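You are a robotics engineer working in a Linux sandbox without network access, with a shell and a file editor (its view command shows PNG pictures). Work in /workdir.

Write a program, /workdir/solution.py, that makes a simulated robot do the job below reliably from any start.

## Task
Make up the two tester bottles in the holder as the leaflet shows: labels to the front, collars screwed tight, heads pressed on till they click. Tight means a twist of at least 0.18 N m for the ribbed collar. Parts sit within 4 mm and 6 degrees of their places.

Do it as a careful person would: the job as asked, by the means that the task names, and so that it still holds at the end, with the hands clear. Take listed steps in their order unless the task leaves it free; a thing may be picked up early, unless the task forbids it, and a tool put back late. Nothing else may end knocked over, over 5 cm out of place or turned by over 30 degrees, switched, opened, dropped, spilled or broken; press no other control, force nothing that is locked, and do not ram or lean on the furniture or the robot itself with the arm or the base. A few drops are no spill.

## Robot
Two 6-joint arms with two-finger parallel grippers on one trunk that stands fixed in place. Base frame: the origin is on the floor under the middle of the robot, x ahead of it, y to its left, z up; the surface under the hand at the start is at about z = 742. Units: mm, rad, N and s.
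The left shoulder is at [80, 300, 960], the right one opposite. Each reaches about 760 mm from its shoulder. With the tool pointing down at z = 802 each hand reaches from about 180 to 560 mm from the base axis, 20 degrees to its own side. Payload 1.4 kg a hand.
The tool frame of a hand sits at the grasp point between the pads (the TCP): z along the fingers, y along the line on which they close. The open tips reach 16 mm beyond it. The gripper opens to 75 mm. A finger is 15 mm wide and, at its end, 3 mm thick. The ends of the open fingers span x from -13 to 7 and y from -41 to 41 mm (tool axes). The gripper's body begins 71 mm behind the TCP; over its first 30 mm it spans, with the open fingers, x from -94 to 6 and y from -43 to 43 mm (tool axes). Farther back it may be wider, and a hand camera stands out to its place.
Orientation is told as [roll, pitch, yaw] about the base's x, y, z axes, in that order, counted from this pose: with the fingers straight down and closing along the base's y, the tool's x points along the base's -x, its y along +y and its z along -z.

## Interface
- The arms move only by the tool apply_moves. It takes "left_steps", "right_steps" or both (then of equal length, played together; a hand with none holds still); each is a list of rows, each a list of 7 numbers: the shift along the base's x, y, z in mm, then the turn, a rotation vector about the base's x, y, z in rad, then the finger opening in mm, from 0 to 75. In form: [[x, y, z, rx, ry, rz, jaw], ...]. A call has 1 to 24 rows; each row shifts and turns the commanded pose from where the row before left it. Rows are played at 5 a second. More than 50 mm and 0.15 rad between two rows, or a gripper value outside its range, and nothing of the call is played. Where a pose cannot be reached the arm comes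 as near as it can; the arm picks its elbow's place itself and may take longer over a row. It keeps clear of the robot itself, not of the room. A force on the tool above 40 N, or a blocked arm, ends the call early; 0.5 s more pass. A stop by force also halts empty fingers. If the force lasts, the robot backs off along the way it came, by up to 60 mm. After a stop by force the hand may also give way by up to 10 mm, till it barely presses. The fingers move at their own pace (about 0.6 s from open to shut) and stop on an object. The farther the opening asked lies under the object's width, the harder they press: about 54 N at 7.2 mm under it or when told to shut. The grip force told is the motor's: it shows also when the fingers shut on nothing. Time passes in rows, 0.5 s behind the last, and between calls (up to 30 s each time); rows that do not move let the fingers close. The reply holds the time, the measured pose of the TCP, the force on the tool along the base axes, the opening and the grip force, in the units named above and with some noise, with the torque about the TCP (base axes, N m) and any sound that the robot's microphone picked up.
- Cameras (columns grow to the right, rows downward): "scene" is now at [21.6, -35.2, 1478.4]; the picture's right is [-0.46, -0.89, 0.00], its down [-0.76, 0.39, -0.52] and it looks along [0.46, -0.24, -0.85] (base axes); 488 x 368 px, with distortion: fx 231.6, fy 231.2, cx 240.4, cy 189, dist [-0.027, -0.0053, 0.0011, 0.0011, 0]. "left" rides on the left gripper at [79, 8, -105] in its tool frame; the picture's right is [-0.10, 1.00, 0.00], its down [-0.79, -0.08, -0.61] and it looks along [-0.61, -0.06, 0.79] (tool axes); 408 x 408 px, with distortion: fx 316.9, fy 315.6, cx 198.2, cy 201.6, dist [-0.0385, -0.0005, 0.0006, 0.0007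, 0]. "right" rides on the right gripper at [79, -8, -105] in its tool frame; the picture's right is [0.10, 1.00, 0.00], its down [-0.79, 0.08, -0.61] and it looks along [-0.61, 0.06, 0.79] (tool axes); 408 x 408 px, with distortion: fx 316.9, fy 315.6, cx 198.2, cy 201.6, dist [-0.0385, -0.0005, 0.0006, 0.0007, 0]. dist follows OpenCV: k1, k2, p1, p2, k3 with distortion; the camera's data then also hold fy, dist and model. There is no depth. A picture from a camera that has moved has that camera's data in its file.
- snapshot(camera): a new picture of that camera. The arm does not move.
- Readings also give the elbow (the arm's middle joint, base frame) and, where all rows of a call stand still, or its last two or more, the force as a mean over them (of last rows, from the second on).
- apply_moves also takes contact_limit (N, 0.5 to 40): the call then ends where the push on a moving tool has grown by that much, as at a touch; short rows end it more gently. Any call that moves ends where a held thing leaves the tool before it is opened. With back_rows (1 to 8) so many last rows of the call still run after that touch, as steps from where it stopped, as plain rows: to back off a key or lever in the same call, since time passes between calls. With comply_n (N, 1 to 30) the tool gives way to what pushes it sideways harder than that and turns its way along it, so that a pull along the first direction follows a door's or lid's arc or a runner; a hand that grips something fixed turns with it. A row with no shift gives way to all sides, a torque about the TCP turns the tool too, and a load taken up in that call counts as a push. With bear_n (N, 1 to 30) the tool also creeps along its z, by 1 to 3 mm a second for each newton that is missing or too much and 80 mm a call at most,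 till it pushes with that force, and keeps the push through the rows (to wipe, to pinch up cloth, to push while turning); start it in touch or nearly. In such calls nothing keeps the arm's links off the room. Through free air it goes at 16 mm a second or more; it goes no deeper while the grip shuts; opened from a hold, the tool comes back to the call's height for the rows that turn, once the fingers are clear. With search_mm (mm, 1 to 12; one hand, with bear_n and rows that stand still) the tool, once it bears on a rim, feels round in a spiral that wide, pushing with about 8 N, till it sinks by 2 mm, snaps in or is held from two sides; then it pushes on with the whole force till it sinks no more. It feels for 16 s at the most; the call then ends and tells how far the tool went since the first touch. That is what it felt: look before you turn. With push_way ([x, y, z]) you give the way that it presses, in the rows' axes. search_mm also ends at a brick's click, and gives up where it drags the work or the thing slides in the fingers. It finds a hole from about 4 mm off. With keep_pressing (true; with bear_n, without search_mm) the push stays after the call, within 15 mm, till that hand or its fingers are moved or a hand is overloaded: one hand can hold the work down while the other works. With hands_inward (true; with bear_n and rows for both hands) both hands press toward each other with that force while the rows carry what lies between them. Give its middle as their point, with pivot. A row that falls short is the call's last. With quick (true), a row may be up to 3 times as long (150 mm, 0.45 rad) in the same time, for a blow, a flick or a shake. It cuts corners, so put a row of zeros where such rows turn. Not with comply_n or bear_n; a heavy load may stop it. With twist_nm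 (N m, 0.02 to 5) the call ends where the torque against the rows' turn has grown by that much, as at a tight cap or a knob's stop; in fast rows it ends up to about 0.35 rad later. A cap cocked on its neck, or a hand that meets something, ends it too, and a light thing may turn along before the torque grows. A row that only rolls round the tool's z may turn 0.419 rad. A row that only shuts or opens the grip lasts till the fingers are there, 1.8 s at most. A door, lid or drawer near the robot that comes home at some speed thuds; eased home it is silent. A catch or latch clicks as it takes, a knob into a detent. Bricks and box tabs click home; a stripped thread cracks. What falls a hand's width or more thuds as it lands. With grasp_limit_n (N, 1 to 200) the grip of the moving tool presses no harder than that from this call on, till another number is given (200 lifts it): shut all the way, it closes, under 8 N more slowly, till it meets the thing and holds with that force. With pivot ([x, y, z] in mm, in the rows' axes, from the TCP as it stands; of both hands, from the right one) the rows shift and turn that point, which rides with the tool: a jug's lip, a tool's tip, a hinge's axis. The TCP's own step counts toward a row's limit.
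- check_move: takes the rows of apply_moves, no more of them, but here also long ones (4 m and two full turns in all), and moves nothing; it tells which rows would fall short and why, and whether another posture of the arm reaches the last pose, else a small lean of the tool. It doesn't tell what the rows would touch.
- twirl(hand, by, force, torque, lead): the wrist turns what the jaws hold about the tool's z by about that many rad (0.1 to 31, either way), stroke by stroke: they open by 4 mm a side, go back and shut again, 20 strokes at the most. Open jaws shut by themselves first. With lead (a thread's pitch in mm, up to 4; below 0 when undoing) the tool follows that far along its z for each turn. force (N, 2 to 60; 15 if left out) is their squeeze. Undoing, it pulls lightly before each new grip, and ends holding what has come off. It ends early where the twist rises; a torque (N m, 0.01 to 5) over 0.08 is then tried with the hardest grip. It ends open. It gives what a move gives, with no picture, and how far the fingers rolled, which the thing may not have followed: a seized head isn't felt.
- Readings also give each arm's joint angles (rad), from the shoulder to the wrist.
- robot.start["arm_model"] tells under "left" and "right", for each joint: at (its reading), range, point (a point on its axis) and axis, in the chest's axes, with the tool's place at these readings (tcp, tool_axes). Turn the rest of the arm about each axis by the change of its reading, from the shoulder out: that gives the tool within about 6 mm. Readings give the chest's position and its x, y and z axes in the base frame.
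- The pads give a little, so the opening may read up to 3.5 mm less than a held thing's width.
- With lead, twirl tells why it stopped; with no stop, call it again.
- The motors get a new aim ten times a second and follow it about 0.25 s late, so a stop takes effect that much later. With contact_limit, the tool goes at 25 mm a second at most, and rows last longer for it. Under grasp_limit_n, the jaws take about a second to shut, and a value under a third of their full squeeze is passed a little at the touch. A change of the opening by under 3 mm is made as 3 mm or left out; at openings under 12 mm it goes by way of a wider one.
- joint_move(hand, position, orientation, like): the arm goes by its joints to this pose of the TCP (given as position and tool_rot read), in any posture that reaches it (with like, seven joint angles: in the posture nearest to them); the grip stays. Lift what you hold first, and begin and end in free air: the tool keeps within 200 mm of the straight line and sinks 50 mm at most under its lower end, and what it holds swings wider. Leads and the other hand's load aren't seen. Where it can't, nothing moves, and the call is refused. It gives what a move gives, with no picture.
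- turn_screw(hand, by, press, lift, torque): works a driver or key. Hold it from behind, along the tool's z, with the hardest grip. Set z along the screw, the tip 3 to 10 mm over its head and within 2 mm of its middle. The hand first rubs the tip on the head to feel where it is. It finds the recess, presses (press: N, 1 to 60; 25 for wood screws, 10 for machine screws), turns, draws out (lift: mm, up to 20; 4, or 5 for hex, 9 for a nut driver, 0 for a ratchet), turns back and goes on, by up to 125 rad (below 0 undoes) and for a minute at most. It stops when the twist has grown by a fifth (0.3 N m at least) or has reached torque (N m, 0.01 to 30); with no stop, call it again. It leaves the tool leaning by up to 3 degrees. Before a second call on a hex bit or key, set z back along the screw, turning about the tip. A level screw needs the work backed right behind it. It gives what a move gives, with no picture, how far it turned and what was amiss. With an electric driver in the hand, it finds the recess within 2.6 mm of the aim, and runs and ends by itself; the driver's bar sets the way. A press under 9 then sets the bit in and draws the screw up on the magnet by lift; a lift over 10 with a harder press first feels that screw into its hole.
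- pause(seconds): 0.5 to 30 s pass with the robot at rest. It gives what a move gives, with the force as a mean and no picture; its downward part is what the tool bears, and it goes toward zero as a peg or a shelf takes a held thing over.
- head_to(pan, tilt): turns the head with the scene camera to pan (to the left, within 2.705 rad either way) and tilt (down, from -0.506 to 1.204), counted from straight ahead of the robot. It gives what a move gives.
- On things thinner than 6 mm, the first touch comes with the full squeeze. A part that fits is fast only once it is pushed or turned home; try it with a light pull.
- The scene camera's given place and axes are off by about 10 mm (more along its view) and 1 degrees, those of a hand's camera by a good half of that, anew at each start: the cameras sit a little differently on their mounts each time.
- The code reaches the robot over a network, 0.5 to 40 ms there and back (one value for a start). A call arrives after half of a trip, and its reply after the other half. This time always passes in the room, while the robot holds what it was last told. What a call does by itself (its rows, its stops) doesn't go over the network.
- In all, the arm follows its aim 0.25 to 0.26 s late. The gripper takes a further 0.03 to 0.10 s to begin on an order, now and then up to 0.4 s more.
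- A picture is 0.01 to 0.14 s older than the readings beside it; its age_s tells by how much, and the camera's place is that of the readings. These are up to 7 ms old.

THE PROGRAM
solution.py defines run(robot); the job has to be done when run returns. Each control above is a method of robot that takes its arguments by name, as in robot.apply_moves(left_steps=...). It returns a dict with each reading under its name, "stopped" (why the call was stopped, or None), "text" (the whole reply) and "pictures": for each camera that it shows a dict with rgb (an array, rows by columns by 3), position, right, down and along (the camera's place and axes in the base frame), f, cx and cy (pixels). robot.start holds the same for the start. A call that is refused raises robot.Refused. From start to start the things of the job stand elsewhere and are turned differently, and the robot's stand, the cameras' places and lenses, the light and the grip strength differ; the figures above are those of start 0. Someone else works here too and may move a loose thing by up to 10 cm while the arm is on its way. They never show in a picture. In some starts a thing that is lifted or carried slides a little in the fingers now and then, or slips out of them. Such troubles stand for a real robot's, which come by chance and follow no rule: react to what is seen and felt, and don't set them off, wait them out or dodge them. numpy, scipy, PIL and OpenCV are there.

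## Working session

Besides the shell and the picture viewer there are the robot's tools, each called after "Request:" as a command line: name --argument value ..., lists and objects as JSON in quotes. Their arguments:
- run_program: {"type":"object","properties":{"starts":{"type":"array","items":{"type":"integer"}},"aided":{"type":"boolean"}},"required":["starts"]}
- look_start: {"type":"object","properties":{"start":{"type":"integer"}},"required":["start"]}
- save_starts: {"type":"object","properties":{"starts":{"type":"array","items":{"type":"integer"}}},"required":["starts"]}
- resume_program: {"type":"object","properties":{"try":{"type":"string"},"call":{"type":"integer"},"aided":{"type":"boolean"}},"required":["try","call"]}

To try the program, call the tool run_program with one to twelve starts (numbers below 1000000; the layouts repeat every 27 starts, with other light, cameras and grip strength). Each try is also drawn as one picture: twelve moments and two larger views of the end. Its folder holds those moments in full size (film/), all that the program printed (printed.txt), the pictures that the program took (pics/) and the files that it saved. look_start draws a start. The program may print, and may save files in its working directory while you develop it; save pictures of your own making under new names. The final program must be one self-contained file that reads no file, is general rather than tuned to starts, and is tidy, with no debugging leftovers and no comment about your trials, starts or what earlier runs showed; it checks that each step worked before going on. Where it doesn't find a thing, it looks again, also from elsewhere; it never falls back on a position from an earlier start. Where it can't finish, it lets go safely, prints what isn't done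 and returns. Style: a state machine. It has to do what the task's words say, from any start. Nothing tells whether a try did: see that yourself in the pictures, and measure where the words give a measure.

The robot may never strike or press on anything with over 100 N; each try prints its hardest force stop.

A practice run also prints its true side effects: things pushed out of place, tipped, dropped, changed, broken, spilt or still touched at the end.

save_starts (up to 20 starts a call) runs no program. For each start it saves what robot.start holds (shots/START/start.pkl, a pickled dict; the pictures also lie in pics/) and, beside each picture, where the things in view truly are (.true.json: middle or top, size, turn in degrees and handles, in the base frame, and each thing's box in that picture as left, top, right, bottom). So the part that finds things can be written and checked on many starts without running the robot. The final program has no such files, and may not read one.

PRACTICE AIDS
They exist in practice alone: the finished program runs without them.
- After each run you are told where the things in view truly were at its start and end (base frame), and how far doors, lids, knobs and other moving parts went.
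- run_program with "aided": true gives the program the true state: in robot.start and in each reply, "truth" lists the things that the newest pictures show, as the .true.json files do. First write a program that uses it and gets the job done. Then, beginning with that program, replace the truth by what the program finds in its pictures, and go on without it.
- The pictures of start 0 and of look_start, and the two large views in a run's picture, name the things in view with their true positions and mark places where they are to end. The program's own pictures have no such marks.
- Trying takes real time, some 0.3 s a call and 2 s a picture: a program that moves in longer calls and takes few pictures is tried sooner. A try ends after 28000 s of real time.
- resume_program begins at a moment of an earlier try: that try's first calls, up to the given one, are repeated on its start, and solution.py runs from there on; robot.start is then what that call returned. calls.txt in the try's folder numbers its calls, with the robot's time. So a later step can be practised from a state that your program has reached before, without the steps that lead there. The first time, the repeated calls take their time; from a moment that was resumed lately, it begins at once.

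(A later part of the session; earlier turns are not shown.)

```bash
cd /workdir && sed -n 60,200p src/a_geometry.py; cat src/b_shapes.py
```

```text
def origin(T):
    return T[..., :3, 3]


def z_axis(T):
    return T[..., :3, 2]


def heading(T):
    return np.arctan2(T[..., 1, 0], T[..., 0, 0])


def tilt(T):
    return angle_between(z_axis(T), Z)


def inverse(T):
    axes = np.swapaxes(T[..., :3, :3], -1, -2)
    return pose(axes, -(axes @ T[..., :3, 3:])[..., 0])


def carry(T, points):
    """The points of frame T, or of many frames, in the outer frame."""
    points = np.asarray(points, float)
    at = origin(T) if points.ndim == 1 else origin(T)[..., None, :]
    return points @ np.swapaxes(T[..., :3, :3], -1, -2) + at


def from_twist(twist):
    return pose(Rotation.from_rotvec(twist[..., :3]).as_matrix(), twist[..., 3:])


def to_twist(T):
    return np.concatenate([Rotation.from_matrix(T[..., :3, :3]).as_rotvec(), origin(T)], -1)


def step_between(start, end):
    """Turn and shift from one pose to another, both along the outer axes."""
    return np.concatenate([to_twist(end @ inverse(start))[..., :3], origin(end) - origin(start)], -1)


def stepped(start, step):
    return pose((from_twist(step) @ start)[..., :3, :3], origin(start) + step[..., 3:])


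def aligned(T, direction, about=None):
    """T, turned the shortest way about a point so that its z runs along the direction."""
    axis = unit(np.cross(z_axis(T), direction) + 1e-9 * T[:3, 0])
    return turn_about(origin(T) if about is None else about, axis, angle_between(z_axis(T), direction)) @ T


def adjoint(T):
    """Maps a small twist in frame T to the twist about the outer origin."""
    axes = T[:3, :3]
    return np.block([[axes, np.zeros((3, 3))], [np.cross(origin(T), axes.T).T, axes]])


def spread(degrees, mm):
    """Standard deviations of a twist."""
    return np.concatenate([np.ones(3) * degrees * DEG, np.ones(3) * mm])


# ---------------------------------------------------------------------------------- kinematics

POINTING_DOWN = pose(np.diag([-1.0, 1.0, -1.0]))
SHOULDER_AXIS, SHOULDER_OFFSET = np.array([60.0, 300.0, 960.0]), 20.0
UPPER_ARM, FOREARM, FOREARM_CRANK, WRIST_LINK = 264.0, 252.2, 0.2402, 74.0
WRIST_IN_TOOL = np.array([-44.4, 0.0, -166.2])
JOINT_LOW = np.array([-2.583, -1.536, 0.5, -1.536, 0.035, -2.059])
JOINT_HIGH = np.array([3.019, 2.059, 3.054, 1.536, 3.107, 2.059])
LINK_KG = np.array([1.4, 1.0, 0.45, 0.4, 0.7])


def leaning(azimuth, lean):
    """Tool orientation whose fingers lean from straight down toward an azimuth."""
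    return turn(Z, azimuth) @ turn(Y, -np.asarray(lean)) @ POINTING_DOWN


def link_frames(side, joints):
    """Frames of shoulder axis, upper arm, forearm, wrist link, wrist and tool; side is +1 for left."""
    q = np.moveaxis(joints, -1, 0)
    column = shift(SHOULDER_AXIS * [1, side, 1]) @ turn(Z, -side * q[0])
    upper = column @ shift(SHOULDER_OFFSET * X) @ turn(Y, q[1])
    fore = upper @ shift(UPPER_ARM * Z) @ turn(Y, q[2] - FOREARM_CRANK)
    link = fore @ shift(FOREARM * Z) @ turn(Y, q[3] + FOREARM_CRANK)
    wrist = link @ shift(WRIST_LINK * Z) @ turn(X, -side * (q[4] - np.pi / 2))
    return column, upper, fore, link, wrist, wrist @ turn(Z, -side * q[5]) @ shift(-WRIST_IN_TOOL)


def joints_for(side, tool):
    """Joint angles for tool poses; out of reach, the elbow comes out beyond its limit."""
    wrist = carry(tool, WRIST_IN_TOOL) - SHOULDER_AXIS * [1, side, 1]
    azimuth = np.arctan2(wrist[..., 1], wrist[..., 0])
    in_plane = turn(Z, -azimuth) @ tool
    pitch = np.arctan2(in_plane[..., 0, 2], in_plane[..., 2, 2]) % (2 * np.pi)
    swing = np.arcsin(np.clip(in_plane[..., 1, 2], -1, 1))
    out = np.hypot(wrist[..., 0], wrist[..., 1]) - SHOULDER_OFFSET - WRIST_LINK * np.sin(pitch)
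    up = wrist[..., 2] - WRIST_LINK * np.cos(pitch)
    cosine = np.clip((out ** 2 + up ** 2 - UPPER_ARM ** 2 - FOREARM ** 2) / (2 * UPPER_ARM * FOREARM), -1, 1)
    bend = np.arccos(cosine)
    shoulder = np.arctan2(out, up) - np.arctan2(FOREARM * np.sin(bend), UPPER_ARM + FOREARM * cosine)
    elbow = bend + FOREARM_CRANK
    roll = heading(turn(X, swing) @ turn(Y, -pitch) @ in_plane)
    return np.stack([-side * azimuth, shoulder, elbow, pitch - shoulder - elbow,
                     np.pi / 2 + side * swing, -side * roll], -1)


def joint_room(joints):
    return np.minimum(joints - JOINT_LOW, JOINT_HIGH - joints).min(-1)


def gravity_torques(side, joints):
    """Rough torque of the arm's own weight on each joint, in N m."""
    _, upper, fore, link, wrist, _ = link_frames(side, joints)
    masses = np.stack([carry(upper, UPPER_ARM / 2 * Z), carry(fore, FOREARM / 2 * Z), origin(link),
                       origin(wrist), carry(wrist, 85 * Z)], -2)
    torques = np.zeros(np.shape(joints))
    for joint, frame, axis in ((1, upper, Y), (2, fore, Y), (3, link, Y), (4, wrist, -side * X)):
        lever = LINK_KG[joint - 1:] @ (masses[..., joint - 1:, :] - origin(frame)[..., None, :])
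        torques[..., joint] = np.sum(np.cross(lever, -9.81e-3 * Z) * (frame[..., :3, :3] @ axis), -1)
    return torques


# -------------------------------------------------------------------------------------- shapes

# Tone of each paint against the wooden top, and its spread: log brightness, green, warmth.
PAINTS = {
    "other": ((0.5, -0.04, -0.17), (0.55, 0.08, 0.12)),
    "wood": ((0.0, 0.0, 0.0), (0.13, 0.02, 0.03)),
    "board": ((-0.25, -0.06, -0.25), (0.18, 0.02, 0.04)),
    "plate": ((0.15, -0.05, -0.22), (0.2, 0.02, 0.05)),
    "pocket": ((-0.27, -0.05, -0.23), (0.25, 0.02, 0.05)),
    "yellow": ((-0.03, 0.25, 0.22), (0.2, 0.09, 0.11)),
    "green": ((-0.25, 0.47, -0.32), (0.27, 0.13, 0.08)),
    "pink": ((0.03, -0.46, 0.01), (0.27, 0.12, 0.06)),
    "white": ((0.5, -0.05, -0.18), (0.28, 0.025, 0.04)),
    "label": ((0.55, -0.04, -0.16), (0.28, 0.06, 0.05)),
    "band": ((-0.2, -0.04, -0.2), (0.3, 0.12, 0.07)),
    "black": ((-0.7, -0.05, -0.18), (0.3, 0.025, 0.05)),
}
PAINT = {name: index for index, name in enumerate(PAINTS)}
PAINT_TONE, PAINT_SPREAD = np.moveaxis(np.array(list(PAINTS.values())), 1, 0)
SKYLIGHT = 0.55
CORNERS = np.array(list(itertools.product((-1, 1), repeat=3)), float)


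def ray_span(planes, eye, rays):
    """Where rays enter and leave a convex body, and through which planes."""
    rate = rays @ planes[:, :3].T + 1e-12
    reach = -(planes[:, :3] @ eye + planes[:, 3]) / rate
    enter, leave = np.where(rate < 0, reach, -np.inf), np.where(rate > 0, reach, np.inf)
    return enter.max(1), leave.min(1), enter.argmax(1), leave.argmin(1)


@dataclass
class Solid:
    """A convex body, perhaps with a convex bore. An edge row is point, tangent, rounding, length."""
    paint: str
    corners: np.ndarray
    planes: np.ndarray
    edges: np.ndarray
    bore: np.ndarray = None

    def placed(self, T):
        def moved(planes):
            return None if planes is None else planes @ inverse(T)
        edges = np.hstack([carry(T, self.edges[:, :3]), self.edges[:, 3:6] @ T[:3, :3].T, self.edges[:, 6:]])
        return Solid(self.paint, carry(T, self.corners), moved(self.planes), edges, moved(self.bore))

    def distance(self, points):
        outside = (points @ self.planes[:, :3].T + self.planes[:, 3]).max(-1)
        if self.bore is None:
            return outside
        return np.maximum(outside, -(points @ self.bore[:, :3].T + self.bore[:, 3]).max(-1))

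    def hit(self, eye, rays, shrink):
        """Distance along each ray to the body, made thinner by shrink, and the normal there."""
        thinner = np.array([0, 0, 0, shrink])
        enter, leave, face, _ = ray_span(self.planes + thinner, eye, rays)
        normal = self.planes[face, :3]
        if self.bore is not None:
            bore_enter, bore_leave, _, wall = ray_span(self.bore - thinner, eye, rays)
            inside = (bore_enter <= enter) & (enter < bore_leave)
            enter = np.where(inside, bore_leave, enter)
            normal = np.where(inside[:, None], -self.bore[wall, :3], normal)
        return np.where((0 < enter) & (enter < leave), enter, np.inf), normal


def bounding_planes(corners, normals, rounding=0.0):
    return np.column_stack([normals, -(corners @ normals.T).max(0) - rounding])


def compass(count):
    angles = np.arange(count) * 2 * np.pi / count
    return np.column_stack([np.cos(angles), np.sin(angles), np.zeros(count)])


def straight_edge(start, end, radii=(0.0, 0.0)):
    """Edge rows along a sharp edge, or along both outlines of a rod."""
    start, end = np.asarray(start, float), np.asarray(end, float)
    length = np.linalg.norm(end - start)
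    count = int(np.clip(length / 1.2, 1, 50))
    part = (np.arange(count) + 0.5) / count
    rows = np.column_stack([start + np.outer(part, end - start), np.tile(unit(end - start), (count, 1)),
                            np.interp(part, (0, 1), radii), np.full(count, length / count)])
    return np.vstack([rows, rows * [1, 1, 1, 1, 1, 1, -1, 1]]) if any(radii) else rows


def round_edge(radius, height):
    count = int(5 * radius)
    out = compass(count)
    return np.column_stack([radius * out + height * Z, np.cross(Z, out), np.zeros(count),
                            np.full(count, 2 * np.pi * radius / count)])


def box_edges(corners):
    return [straight_edge(a, b) for a, b in itertools.combinations(corners, 2)
            if np.count_nonzero(a - b) == 1 and np.linalg.norm(a - b) > 1]


def block(paint, centre, size, wall=None):
    """A box; with a wall, it is open at top and bottom."""
    corners = centre + CORNERS * np.array(size) / 2
    edges, bore = box_edges(corners), None
    if wall:
        inner = corners - CORNERS * [wall, wall, 0]
        edges, bore = edges + box_edges(inner), bounding_planes(inner, compass(4))
    return Solid(paint, corners, bounding_planes(corners, np.vstack([np.eye(3), -np.eye(3)])), np.vstack(edges), bore)


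def sticker(paint, centre, size):
    """A flat patch; one of its sizes is zero."""
    solid = block(paint, centre, np.maximum(size, 0.3))
    solid.edges = np.vstack(box_edges(np.unique(centre + CORNERS * size / 2, axis=0)))
    return solid


def barrel(paint, bottom, top, radius, top_radius=None, bore=None, rims=(True, True)):
    """A cylinder, cone or tube about the z axis."""
    top_radius = top_radius or radius
    out = compass(24)
    corners = np.vstack([radius * out + bottom * Z, top_radius * out + top * Z])
    normals = np.vstack([unit(out + Z * (radius - top_radius) / (top - bottom)), Z, -Z])
    edges = [straight_edge(bottom * Z, top * Z, (radius, top_radius))]
    edges += itertools.compress([round_edge(radius, bottom), round_edge(top_radius, top)], rims)
    if bore:
        edges += [round_edge(bore, bottom), round_edge(bore, top)]
    return Solid(paint, corners, bounding_planes(corners, normals), np.vstack(edges),
                 bounding_planes(bore * out, out) if bore else None)


def pipe(paint, start, end, radius, rims):
    start, end = np.array(start, float), np.array(end, float)
    return barrel(paint, 0, np.linalg.norm(end - start), radius, rims=rims).placed(aligned(shift(start), end - start))


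def hull(paint, corners, outline=()):
    edges = [straight_edge(a, b) for a, b in zip(outline, outline[1:])]
    planes = np.unique(ConvexHull(corners).equations.round(5), axis=0)
    return Solid(paint, np.array(corners, float), planes, np.vstack(edges + [np.zeros((0, 8))]))


def beads(start, end, radius, end_radius=None):
    """A row of balls (centre, radius), which stand in for a moving body when room is checked."""
    ends = np.array([[*start, radius], [*end, end_radius or radius]], float)
    return np.linspace(*ends, int(np.linalg.norm(ends[1, :3] - ends[0, :3]) / max(ends[:, 3].mean(), 5)) + 2)


class Shape:
    """Some solids, the first of which has the paint that the thing is best told by. It can rest with any
    of the directions in ups pointing up, most likely with the first."""

    def __init__(self, solids, balls=(), ups=(Z,)):
        self.solids, self.paint = solids, PAINT[solids[0].paint]
        self.balls = np.vstack([np.zeros((0, 4)), *balls])
        self.edges = np.vstack([solid.edges for solid in solids])
        self.corners = np.vstack([solid.corners for solid in solids])
        self.box = bounding_planes(self.corners, np.vstack([np.eye(3), -np.eye(3)]))
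        self.middle, self.core = (self.corners.min(0) + self.corners.max(0)) / 2, solids[0].corners.mean(0)
        self.round = np.isclose(*np.ptp(self.corners, axis=0)[:2])
        turns = np.array([inverse(aligned(np.eye(4), np.array(up))) for up in ups])
        self.attitudes = shift(-carry(turns, self.corners).min(1) * Z - carry(turns, self.middle) * (X + Y)) @ turns

    def distance(self, points, matters=np.inf):
        """Lower bound of the points' distances, worked out in detail where it is under matters."""
        result = (np.abs(points - self.middle) + self.box[:3, 3] + self.middle).max(-1)
        near = result < matters
        if near.any():
            result[near] = np.min([solid.distance(points[near]) for solid in self.solids], 0)
        return result


# Every thing has its origin in the middle of its foot; its front faces along -x.
PLATE_TOP, POCKET_TOP, POCKET_X, POCKET_Y = 12.0, 52.0, 5.0, 50.0
BOARD_TOP, RACK_TOP, RACK_X, RACK_HOLE_Y = 8.0, 168.0, 48.3, 35.0
SHOULDER_TOP, NECK_TOP = 130.0, 160.0
FLANGE, STEM_STEP, STEM_TOP = 148.0, 176.0, 186.0

HOLDER = Shape([sticker("yellow", (-39.5, 0, PLATE_TOP + 0.1), (21.6, 120.3, 0)),
                block("plate", (0, 0, 5.8), (99.7, 219, 11.6)),
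                *(block("pocket", (POCKET_X, y, 32), (54, 72, 40), wall=5.65) for y in (POCKET_Y, -POCKET_Y))])
BOTTLE_BOARD = Shape([block("board", (0, 0, 4), (160, 190, BOARD_TOP))])
RACK_BOARD = Shape([block("board", (0, 0, 4), (160, 210, BOARD_TOP))])
RACK = Shape([block("board", (RACK_X, 0, RACK_TOP - 1.5), (36, 150, 3.5)),
              *(block("board", (RACK_X, y, 86.5), (35.2, 5.7, 157)) for y in (72.1, -72.1))])
PUMP_BOARD = Shape(RACK_BOARD.solids + RACK.solids)
PEGS = Shape([pipe("board", (-39.9, y, 0), (-39.9, y, BOARD_TOP + 9), 4, ()) for y in (-24.3, -74.5)])
PUMP = Shape([barrel("white", 0, 106, 2.55, rims=(True, False)), barrel("white", 106, 116, 2.55, 6.9, rims=()),
              barrel("white", 116, FLANGE, 6.9, rims=()), barrel("white", FLANGE, 150, 11.6),
              barrel("white", 150, STEM_STEP, 5.9), barrel("white", STEM_STEP, 184.5, 4.3, rims=()),
              barrel("white", 184.5, STEM_TOP, 4.3, 3, rims=(False, True))],
             [beads(2 * Z, 110 * Z, 3), beads(118 * Z, 180 * Z, 7), [(0, 0, 149, 10)]], [(1, 0, 0.06), (1, 0, -0.2)])
RIBS, RIB_RADIUS = 36, 16.4
COLLAR = Shape([barrel("white", 0, 18, 16, bore=13, rims=(True, False)),
                barrel("white", 18, 20, 16, bore=6.3, rims=(False, True))],
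               [beads(11 * out + 5 * Z, 11 * out + 15 * Z, 5) for out in compass(8)], [Z, X, -Z])
HEAD = Shape([barrel("black", 0, 11, 8.3, rims=(True, False)), barrel("black", 11, 21, 12, rims=(True, False)),
              barrel("black", 21, 22, 12, 11.2, rims=(False, True)),
              pipe("black", (-11.5, 0, 16.5), (-30.5, 0, 16.5), 3.5, ()),
              pipe("black", (-30, 0, 16.6), (-36.3, 0, 12.6), 3.4, (False, True))],
             [[(0, 0, 8, 8), (0, 0, 13, 12)], beads((-14, 0, 16.5), (-35, 0, 14), 4)],
             [Z, (0.24, 1, 0), (0.24, -1, 0), -Z, (0.34, 0, 1), (0.24, 1, 0.32), (0.24, -1, 0.32)])


def bottle_body(paint, wide=9.9, narrow=3.7):
    """A box with widely rounded sides and shoulder, and a narrowly rounded foot."""
    posts = np.array([(1, 1, 0), (-1, 1, 0), (-1, -1, 0), (1, -1, 0)]) * (19 - wide, 28 - wide, 0)
    top, foot = posts + (SHOULDER_TOP - wide) * Z, posts + narrow * Z
    normals = unit(np.vstack([compass(24), *(compass(16) + up * Z for up in (-1, 0.5, 1.5)), Z, -Z]))
    foot_rim = (foot[:, None] + (wide - narrow) * compass(48)).reshape(-1, 3)
    planes = np.minimum(bounding_planes(top, normals, wide), bounding_planes(foot_rim, normals, narrow))
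    edges = []
    for i, out in enumerate((wide - narrow) * compass(4)):
        edges += [straight_edge(foot[i], top[i], (wide, wide)), straight_edge(top[i - 1], top[i], (wide, wide)),
                  straight_edge(foot[i - 1] + out, foot[i] + out, (narrow, narrow))]
    return Solid(paint, (CORNERS + Z) * (19, 28, SHOULDER_TOP / 2), planes, np.vstack(edges))


def bottle_shape(paint):
    return Shape([bottle_body(paint), barrel(paint, SHOULDER_TOP - 0.1, NECK_TOP, 11.8, bore=8.5),
                  sticker("label", (-19.3, 0, 77.7), (0, 38, 54.8)), sticker("band", (-19.3, 0, 110.7), (0, 38, 11.1))],
                 [beads((x, y, 10), (x, y, 120), 10) for x in (-9, 9) for y in (-18, 0, 18)]
                 + [beads(135 * Z, 148 * Z, 12)], [Z, X, -X, Y, -Y])


def ring_shape(paint):
    return Shape([barrel(paint, 0.15, 11.85, 18.35, bore=13.4)], [[(*(14 * out + 6 * Z), 5) for out in compass(12)]], [Z, X])


# The robot's own parts: a finger (at zero opening) and the palm in the tool's frame, then the links.
FINGER_OUTLINE = np.array([(6.4, 24.16, -52.4), (6, 7.53, -11.81), (5.94, 2.65, 15.72), (4.69, 0.25, 16.34),
                           (-7.51, -0.33, 13.21), (-52.4, 2.21, -37.57)])
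FINGER_WAIST = [(6, 7.53, -11.81), (6, 1.1, -11.81), (-29.6, 0.92, -11.81), (-29.6, 4.5, -11.81)]
FINGER_ROOT = [(6.4, 24.16, -52.4), (6, 2.5, -52.4), (-66, 3, -52.4), (-66, 20, -52.4)]


def finger_shape(side):
    mirror = np.array([1, side, 1])
    tip = np.vstack([FINGER_OUTLINE[2:5], [(-7.5, 2.4, 13.2)], FINGER_WAIST]) * mirror
    balls = np.vstack([beads((4, 1.5, 14), (2.5, 4, -12), 2, 3.5), beads((-6, 1.5, 12), (-26, 3, -12), 2, 3),
                       beads((-1, 1.5, 14), (-12, 4, -12), 2, 3.5), beads((2, 5, -17), (-4, 13, -56), 4, 11),
                       beads((-15, 5, -17), (-30, 13, -56), 4, 11), beads((-30, 4, -17), (-58, 13, -56), 4, 11),
                       beads((-72, 13, -63), (-90, 13, -66), 11)])
    return Shape([hull("black", tip, FINGER_OUTLINE * mirror),
                  hull("black", np.vstack([FINGER_WAIST, FINGER_ROOT]) * mirror),
                  hull("black", ((-46, 13.5, -62) + CORNERS * (52.5, 11, 10)) * mirror)], [balls * [1, side, 1, 1]])


FINGERS = {side: finger_shape(side) for side in (1, -1)}
PALM = Shape([block("black", (-44, 0, -76), (101, 88, 30)), pipe("black", (-44, 0, -195), (-44, 0, -90), 30, ())],
             [beads((x, -30, -77), (x, 30, -77), 16) for x in (-8, -32, -56, -80)]
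             + [beads((-44, 0, -110), (-44, 0, -180), 33), [(-80, 0, -100, 18)]])
HAND_CAMERA = Shape([block("black", (88, 0, -124), (36, 46, 50)), pipe("black", (-16, 0, -124), (85, 0, -130), 12, ())],
                    [beads((86, 0, -114), (90, 0, -134), 22), beads((-10, 0, -124), (70, 0, -130), 13)])
LINKS = [Shape([pipe("other", start - radius * unit(end - start), end + radius * unit(end - start), radius, ())
                for start, end, radius in rods], [beads(*rod) for rod in rods])
         for rods in ([(0 * Z, UPPER_ARM * Z, 50)], [(0 * Z, FOREARM * Z, 45)],
                      [(0 * Z, WRIST_LINK * Z, 40), (-59 * X + 40 * Z, -59 * X + WRIST_LINK * Z, 39)])]
TRUNK = Shape([block("other", (-38, 0, 433), (400, 880, 866)), block("other", (-50, 0, 1200), (200, 130, 700)),
               *(pipe("other", (60, y, 700), (60, y, 1090), 60, ()) for y in (300, -300))])
TABLE = Shape([block("wood", (500, 0, -50), (1400, 2400, 100))])
BACKDROP = Shape([block("other", (445, 0, 300), (400, 2400, 600))])
```

```bash
cd /workdir && cat src/c_vision.py; grep -n "#" src/d_world.py; grep -n '"""' src/d_world.py | cut -c1-170
```

```text
# -------------------------------------------------------------------------------------- vision

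OPPONENTS = np.array([[1 / 3, 1 / 3, 1 / 3], [-0.5, 1, -0.5], [0.5, 0, -0.5]], np.float32)


def sample(image, pixels):
    flat = pixels.reshape(len(pixels), -1, 2).astype(np.float32)
    values = cv2.remap(image, flat, None, cv2.INTER_LINEAR, borderMode=cv2.BORDER_REPLICATE)
    return values.reshape(pixels.shape[:-1] + image.shape[2:])


class Picture:
    """One picture with its lens; points and rays are in the camera's frame."""

    def __init__(self, camera, data):
        self.camera = camera
        left, _, right = np.linalg.svd(np.column_stack([data["right"], data["down"], data["along"]]))
        self.read_pose = pose(left @ right, data["position"])
        self.focal = np.array([data["f"], data.get("fy", data["f"])])
        self.centre = np.array([data["cx"], data["cy"]])
        self.distortion = np.array(data.get("dist", np.zeros(5)), float)
        self.size = np.array(data["rgb"].shape[1::-1])
        self.colour = cv2.GaussianBlur(np.asarray(data["rgb"], np.float32), (0, 0), 0.7)
        self.tone = np.log(self.colour + 12) @ OPPONENTS.T

    def distort(self, flat):
        k1, k2, p1, p2, k3 = self.distortion
        x, y = flat[..., 0], flat[..., 1]
        r2 = np.minimum(x * x + y * y, 3.0)
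        scale = 1 + r2 * (k1 + r2 * (k2 + r2 * k3))
        return np.stack([x * scale + 2 * p1 * x * y + p2 * (r2 + 2 * x * x),
                         y * scale + 2 * p2 * x * y + p1 * (r2 + 2 * y * y)], -1)

    def project(self, points):
        flat = np.clip(points[..., :2] / np.maximum(points[..., 2:], 1e-3), -9, 9)
        return self.distort(flat) * self.focal + self.centre

    def rays(self, pixels):
        flat = wanted = (pixels - self.centre) / self.focal
        for _ in range(6):
            flat = flat + wanted - self.distort(flat)
        return unit(np.concatenate([flat, np.ones_like(flat[..., :1])], -1))

    def shows(self, pixels, border=4):
        return np.all((pixels > border) & (pixels < self.size - 1 - border), -1)


def cast(bodies, eye, rays, shrink=0.0):
    """What each ray meets among (shape, pose) bodies: distance, paint, normal, and body and solid number."""
    depth, normal = np.full(len(rays), np.inf), np.zeros((len(rays), 3))
    paint, source = np.zeros(len(rays), int), np.full((len(rays), 2), -1)
    for body, (shape, T) in enumerate(bodies):
        local_eye, local_rays = carry(inverse(T), eye), rays @ T[:3, :3]
        enter, leave, _, _ = ray_span(shape.box, local_eye, local_rays)
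        near = np.flatnonzero((enter < leave) & (leave > 0) & (enter < depth))
        for number, solid in enumerate(shape.solids if len(near) else ()):
            reach, facing = solid.hit(local_eye, local_rays[near], shrink)
            closer = reach < depth[near]
            rows = near[closer]
            depth[rows], normal[rows] = reach[closer], facing[closer] @ T[:3, :3].T
            paint[rows], source[rows] = PAINT[solid.paint], (body, number)
    return depth, paint, normal, source


def lit(paint, normal):
    """The tone of painted faces under the light from above."""
    return PAINT_TONE[paint] + SKYLIGHT * (normal[..., 2:] - 1) * X


class Outline:
    """The edge points that some bodies should show in a picture, and the contrast due across each."""
    SPACING = 2.5

    def __init__(self, picture, camera, subjects, bodies, shadows=()):
        eye, to_camera = origin(camera), inverse(camera)
        edges = np.vstack([shape.edges for shape, _ in subjects])
        owner = np.concatenate([np.full(len(shape.edges), i) for i, (shape, _) in enumerate(subjects)])
        point = np.vstack([carry(T, shape.edges[:, :3]) for shape, T in subjects])
        tangent = np.vstack([shape.edges[:, 3:6] @ T[:3, :3].T for shape, T in subjects])
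        rounding = edges[:, 6:7]
        across = np.cross(tangent, point - eye)
        sine = np.clip(rounding / (np.linalg.norm(across, axis=1, keepdims=True) + 1e-9), -1, 1)
        point = point + rounding * (unit(across) * np.sqrt(1 - sine ** 2) + np.cross(tangent, unit(across)) * sine)
        reach = np.linalg.norm(point - eye, axis=1)
        across = np.cross(tangent, unit(point - eye))
        length = edges[:, 7] * np.linalg.norm(across, axis=1) * picture.focal[0] / reach
        chosen = np.arange(len(point)) * 0.618034 % 1 < length / self.SPACING
        keep = np.flatnonzero(chosen & picture.shows(picture.project(carry(to_camera, point))))
        keep = keep[cast(bodies, eye, unit(point[keep] - eye), shrink=0.6)[0] > reach[keep] - 0.5]

        ray, aside = unit(point[keep] - eye), unit(across[keep]) * np.maximum(1.3 / picture.focal[0], 0.8 / reach[keep, None])
        (depth_a, paint_a, normal_a, source_a), (depth_b, paint_b, normal_b, source_b) = (
            cast(bodies, eye, unit(ray + side * aside)) for side in (1, -1))
        apart = np.abs(np.minimum(depth_a, 1e4) - np.minimum(depth_b, 1e4)) > 8
        creased = np.sum(normal_a * normal_b, 1) < 0.6
        one_solid = np.all(source_a == source_b, 1)
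        real = ((paint_a != paint_b) | apart | creased) & ~(one_solid & (rounding[keep, 0] != 0))
        real &= np.minimum(depth_a, depth_b) > reach[keep] - 25
        contrast = lit(paint_a, normal_a) - lit(paint_b, normal_b)
        keep = keep[real]

        self.picture, self.owner, self.reach = picture, owner[keep], reach[keep]
        self.contrast = contrast[real]
        self.variance = (PAINT_SPREAD[paint_a] ** 2 + PAINT_SPREAD[paint_b] ** 2)[real] + (0.3 * self.contrast) ** 2
        for shadow in shadows:
            self.variance[:, 0] += 2 * np.exp(-np.sum((point[keep] - shadow) ** 2, 1) / 22 ** 2)
        self.outward = np.where(depth_a > depth_b, 1.0, -1.0)[real] * ~one_solid[real]
        local = carry(to_camera, point[keep])
        self.pixel = picture.project(local)
        by_shift = np.stack([picture.project(local + 0.01 * axis) - self.pixel for axis in camera[:3, :3]], -1) * 100
        self.by_twist = np.concatenate([np.cross(point[keep, None], by_shift), by_shift], -1)
        self.along = unit(np.einsum("nij,nj->ni", by_shift, tangent[keep]))
        self.normal = self.along[:, ::-1] * [1, -1]

    def __len__(self):
        return len(self.owner)

    def rough_match(self, rows, pixels, blur):
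        """How well each trial placing of some edge points shows their contrast in a blurred picture."""
        tone = cv2.GaussianBlur(self.picture.tone, (0, 0), blur)
        probe = self.normal[rows] * (blur + 0.5)
        telling = self.contrast[rows] / self.variance[rows]
        vague = 1 / (np.sum(telling * self.contrast[rows], 1) + 1)
        seen = sample(tone, pixels + probe) - sample(tone, pixels - probe)
        return np.tanh(vague * (3 * np.einsum("knc,nc->kn", seen, telling) + 7 * vague * np.abs(seen[..., 0])))

    def crossings(self, width):
        """The picture's edges within width of each point, along its normal: offsets and their merit."""
        steps = np.arange(-width - 2, width + 2.1, 0.5)
        line = self.pixel[:, None] + steps[:, None] * self.normal[:, None]
        colour = np.mean([sample(self.picture.colour, line + k * self.along[:, None]) for k in (-1.2, 0, 1.2)], 0)
        slope = np.linalg.norm(colour[:, 2:] - colour[:, :-2], axis=2)
        before, here, after = slope[:, 2:-4], slope[:, 3:-3], slope[:, 4:-2]
        offset = steps[4:-4] + 0.25 * np.clip((before - after) / (before - 2 * here + after - 1e-6), -1, 1)
        tone = np.log(colour + 12) @ OPPONENTS.T
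        seen = tone[:, 8:] - tone[:, :-8]
        misfit = np.sum((seen - 0.8 * self.contrast[:, None]) ** 2 / self.variance[:, None], 2)
        strongest = cv2.dilate(here, np.ones((1, 13)))
        merit = here ** 2 / (here ** 2 + 16) * here / (strongest + 1e-6) / (1 + (misfit / 7) ** 2)
        return offset, merit * ((here >= before) & (here > after))


1:# --------------------------------------------------------------------------------------- world
8:    """Something on the bench. Its pose counts from the hand that holds it, or else from the room."""
33:    """An arm's readings and the errors that lie between them and its true pose."""
69:        """True frames of the links and the tool at these joint readings."""
74:        """Joint readings at which the tool truly has this pose."""
99:        """The fingers, whose outline the arm's own camera is set by."""
118:    """How many edge points of a thing were due in a picture, and what share of them was there."""
136:    """Kalman filter over the errors of arms and cameras and the poses of the things."""
169:        """A base with the parts that stand in line with it."""
188:        """Admits that a thing may have moved by so much, along and about the axes of a frame."""
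193:        """Admits that some things may have moved together."""
200:        """Takes a thing to be at a pose, known that well from another thing or arm, or from the room."""
210:        """Takes a thing to be missing; its pose only tells where to begin the search."""
215:        """Whether spots lie on the clear part of the bench, between the robot and the leaflet."""
221:        """How far points lie outside a fixture's nearest side, and which way that side faces."""
227:        """The parts that stand on a fixture or hang in it."""
232:        """Whether a thing rests on the table or on a board, and not in a seat or a hand."""
236:        """Whether a thing's pose is impossible because it lies well inside a fixture."""
242:        """Poses of a shape that lies in these attitudes with its middle over these spots: on the table,
243:        on a fixture, or propped on a fixture's edge."""
257:        """Takes a thing to rest about there; only upright and away from the fixtures' edges it is surely level."""
267:        """Standard deviations of a thing's pose against another, as a twist in a frame."""
272:        """Uses the knowledge that another thing keeps this one so near to a pose."""
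281:        """Takes an arm to stand as it did for a picture of its camera."""
303:        """All bodies that may show in a camera's pictures."""
308:        """The subjects' outline, the subject of each of its points, and how the state moves the points."""
320:        """Moves the state, within its doubt, to where the subjects roughly match the picture."""
347:        """One robust step of the iterated update. Gives the pictures's information and the matches."""
378:        """Updates the filter from a picture of things or own fingers, leaving out those that don't match."""
```

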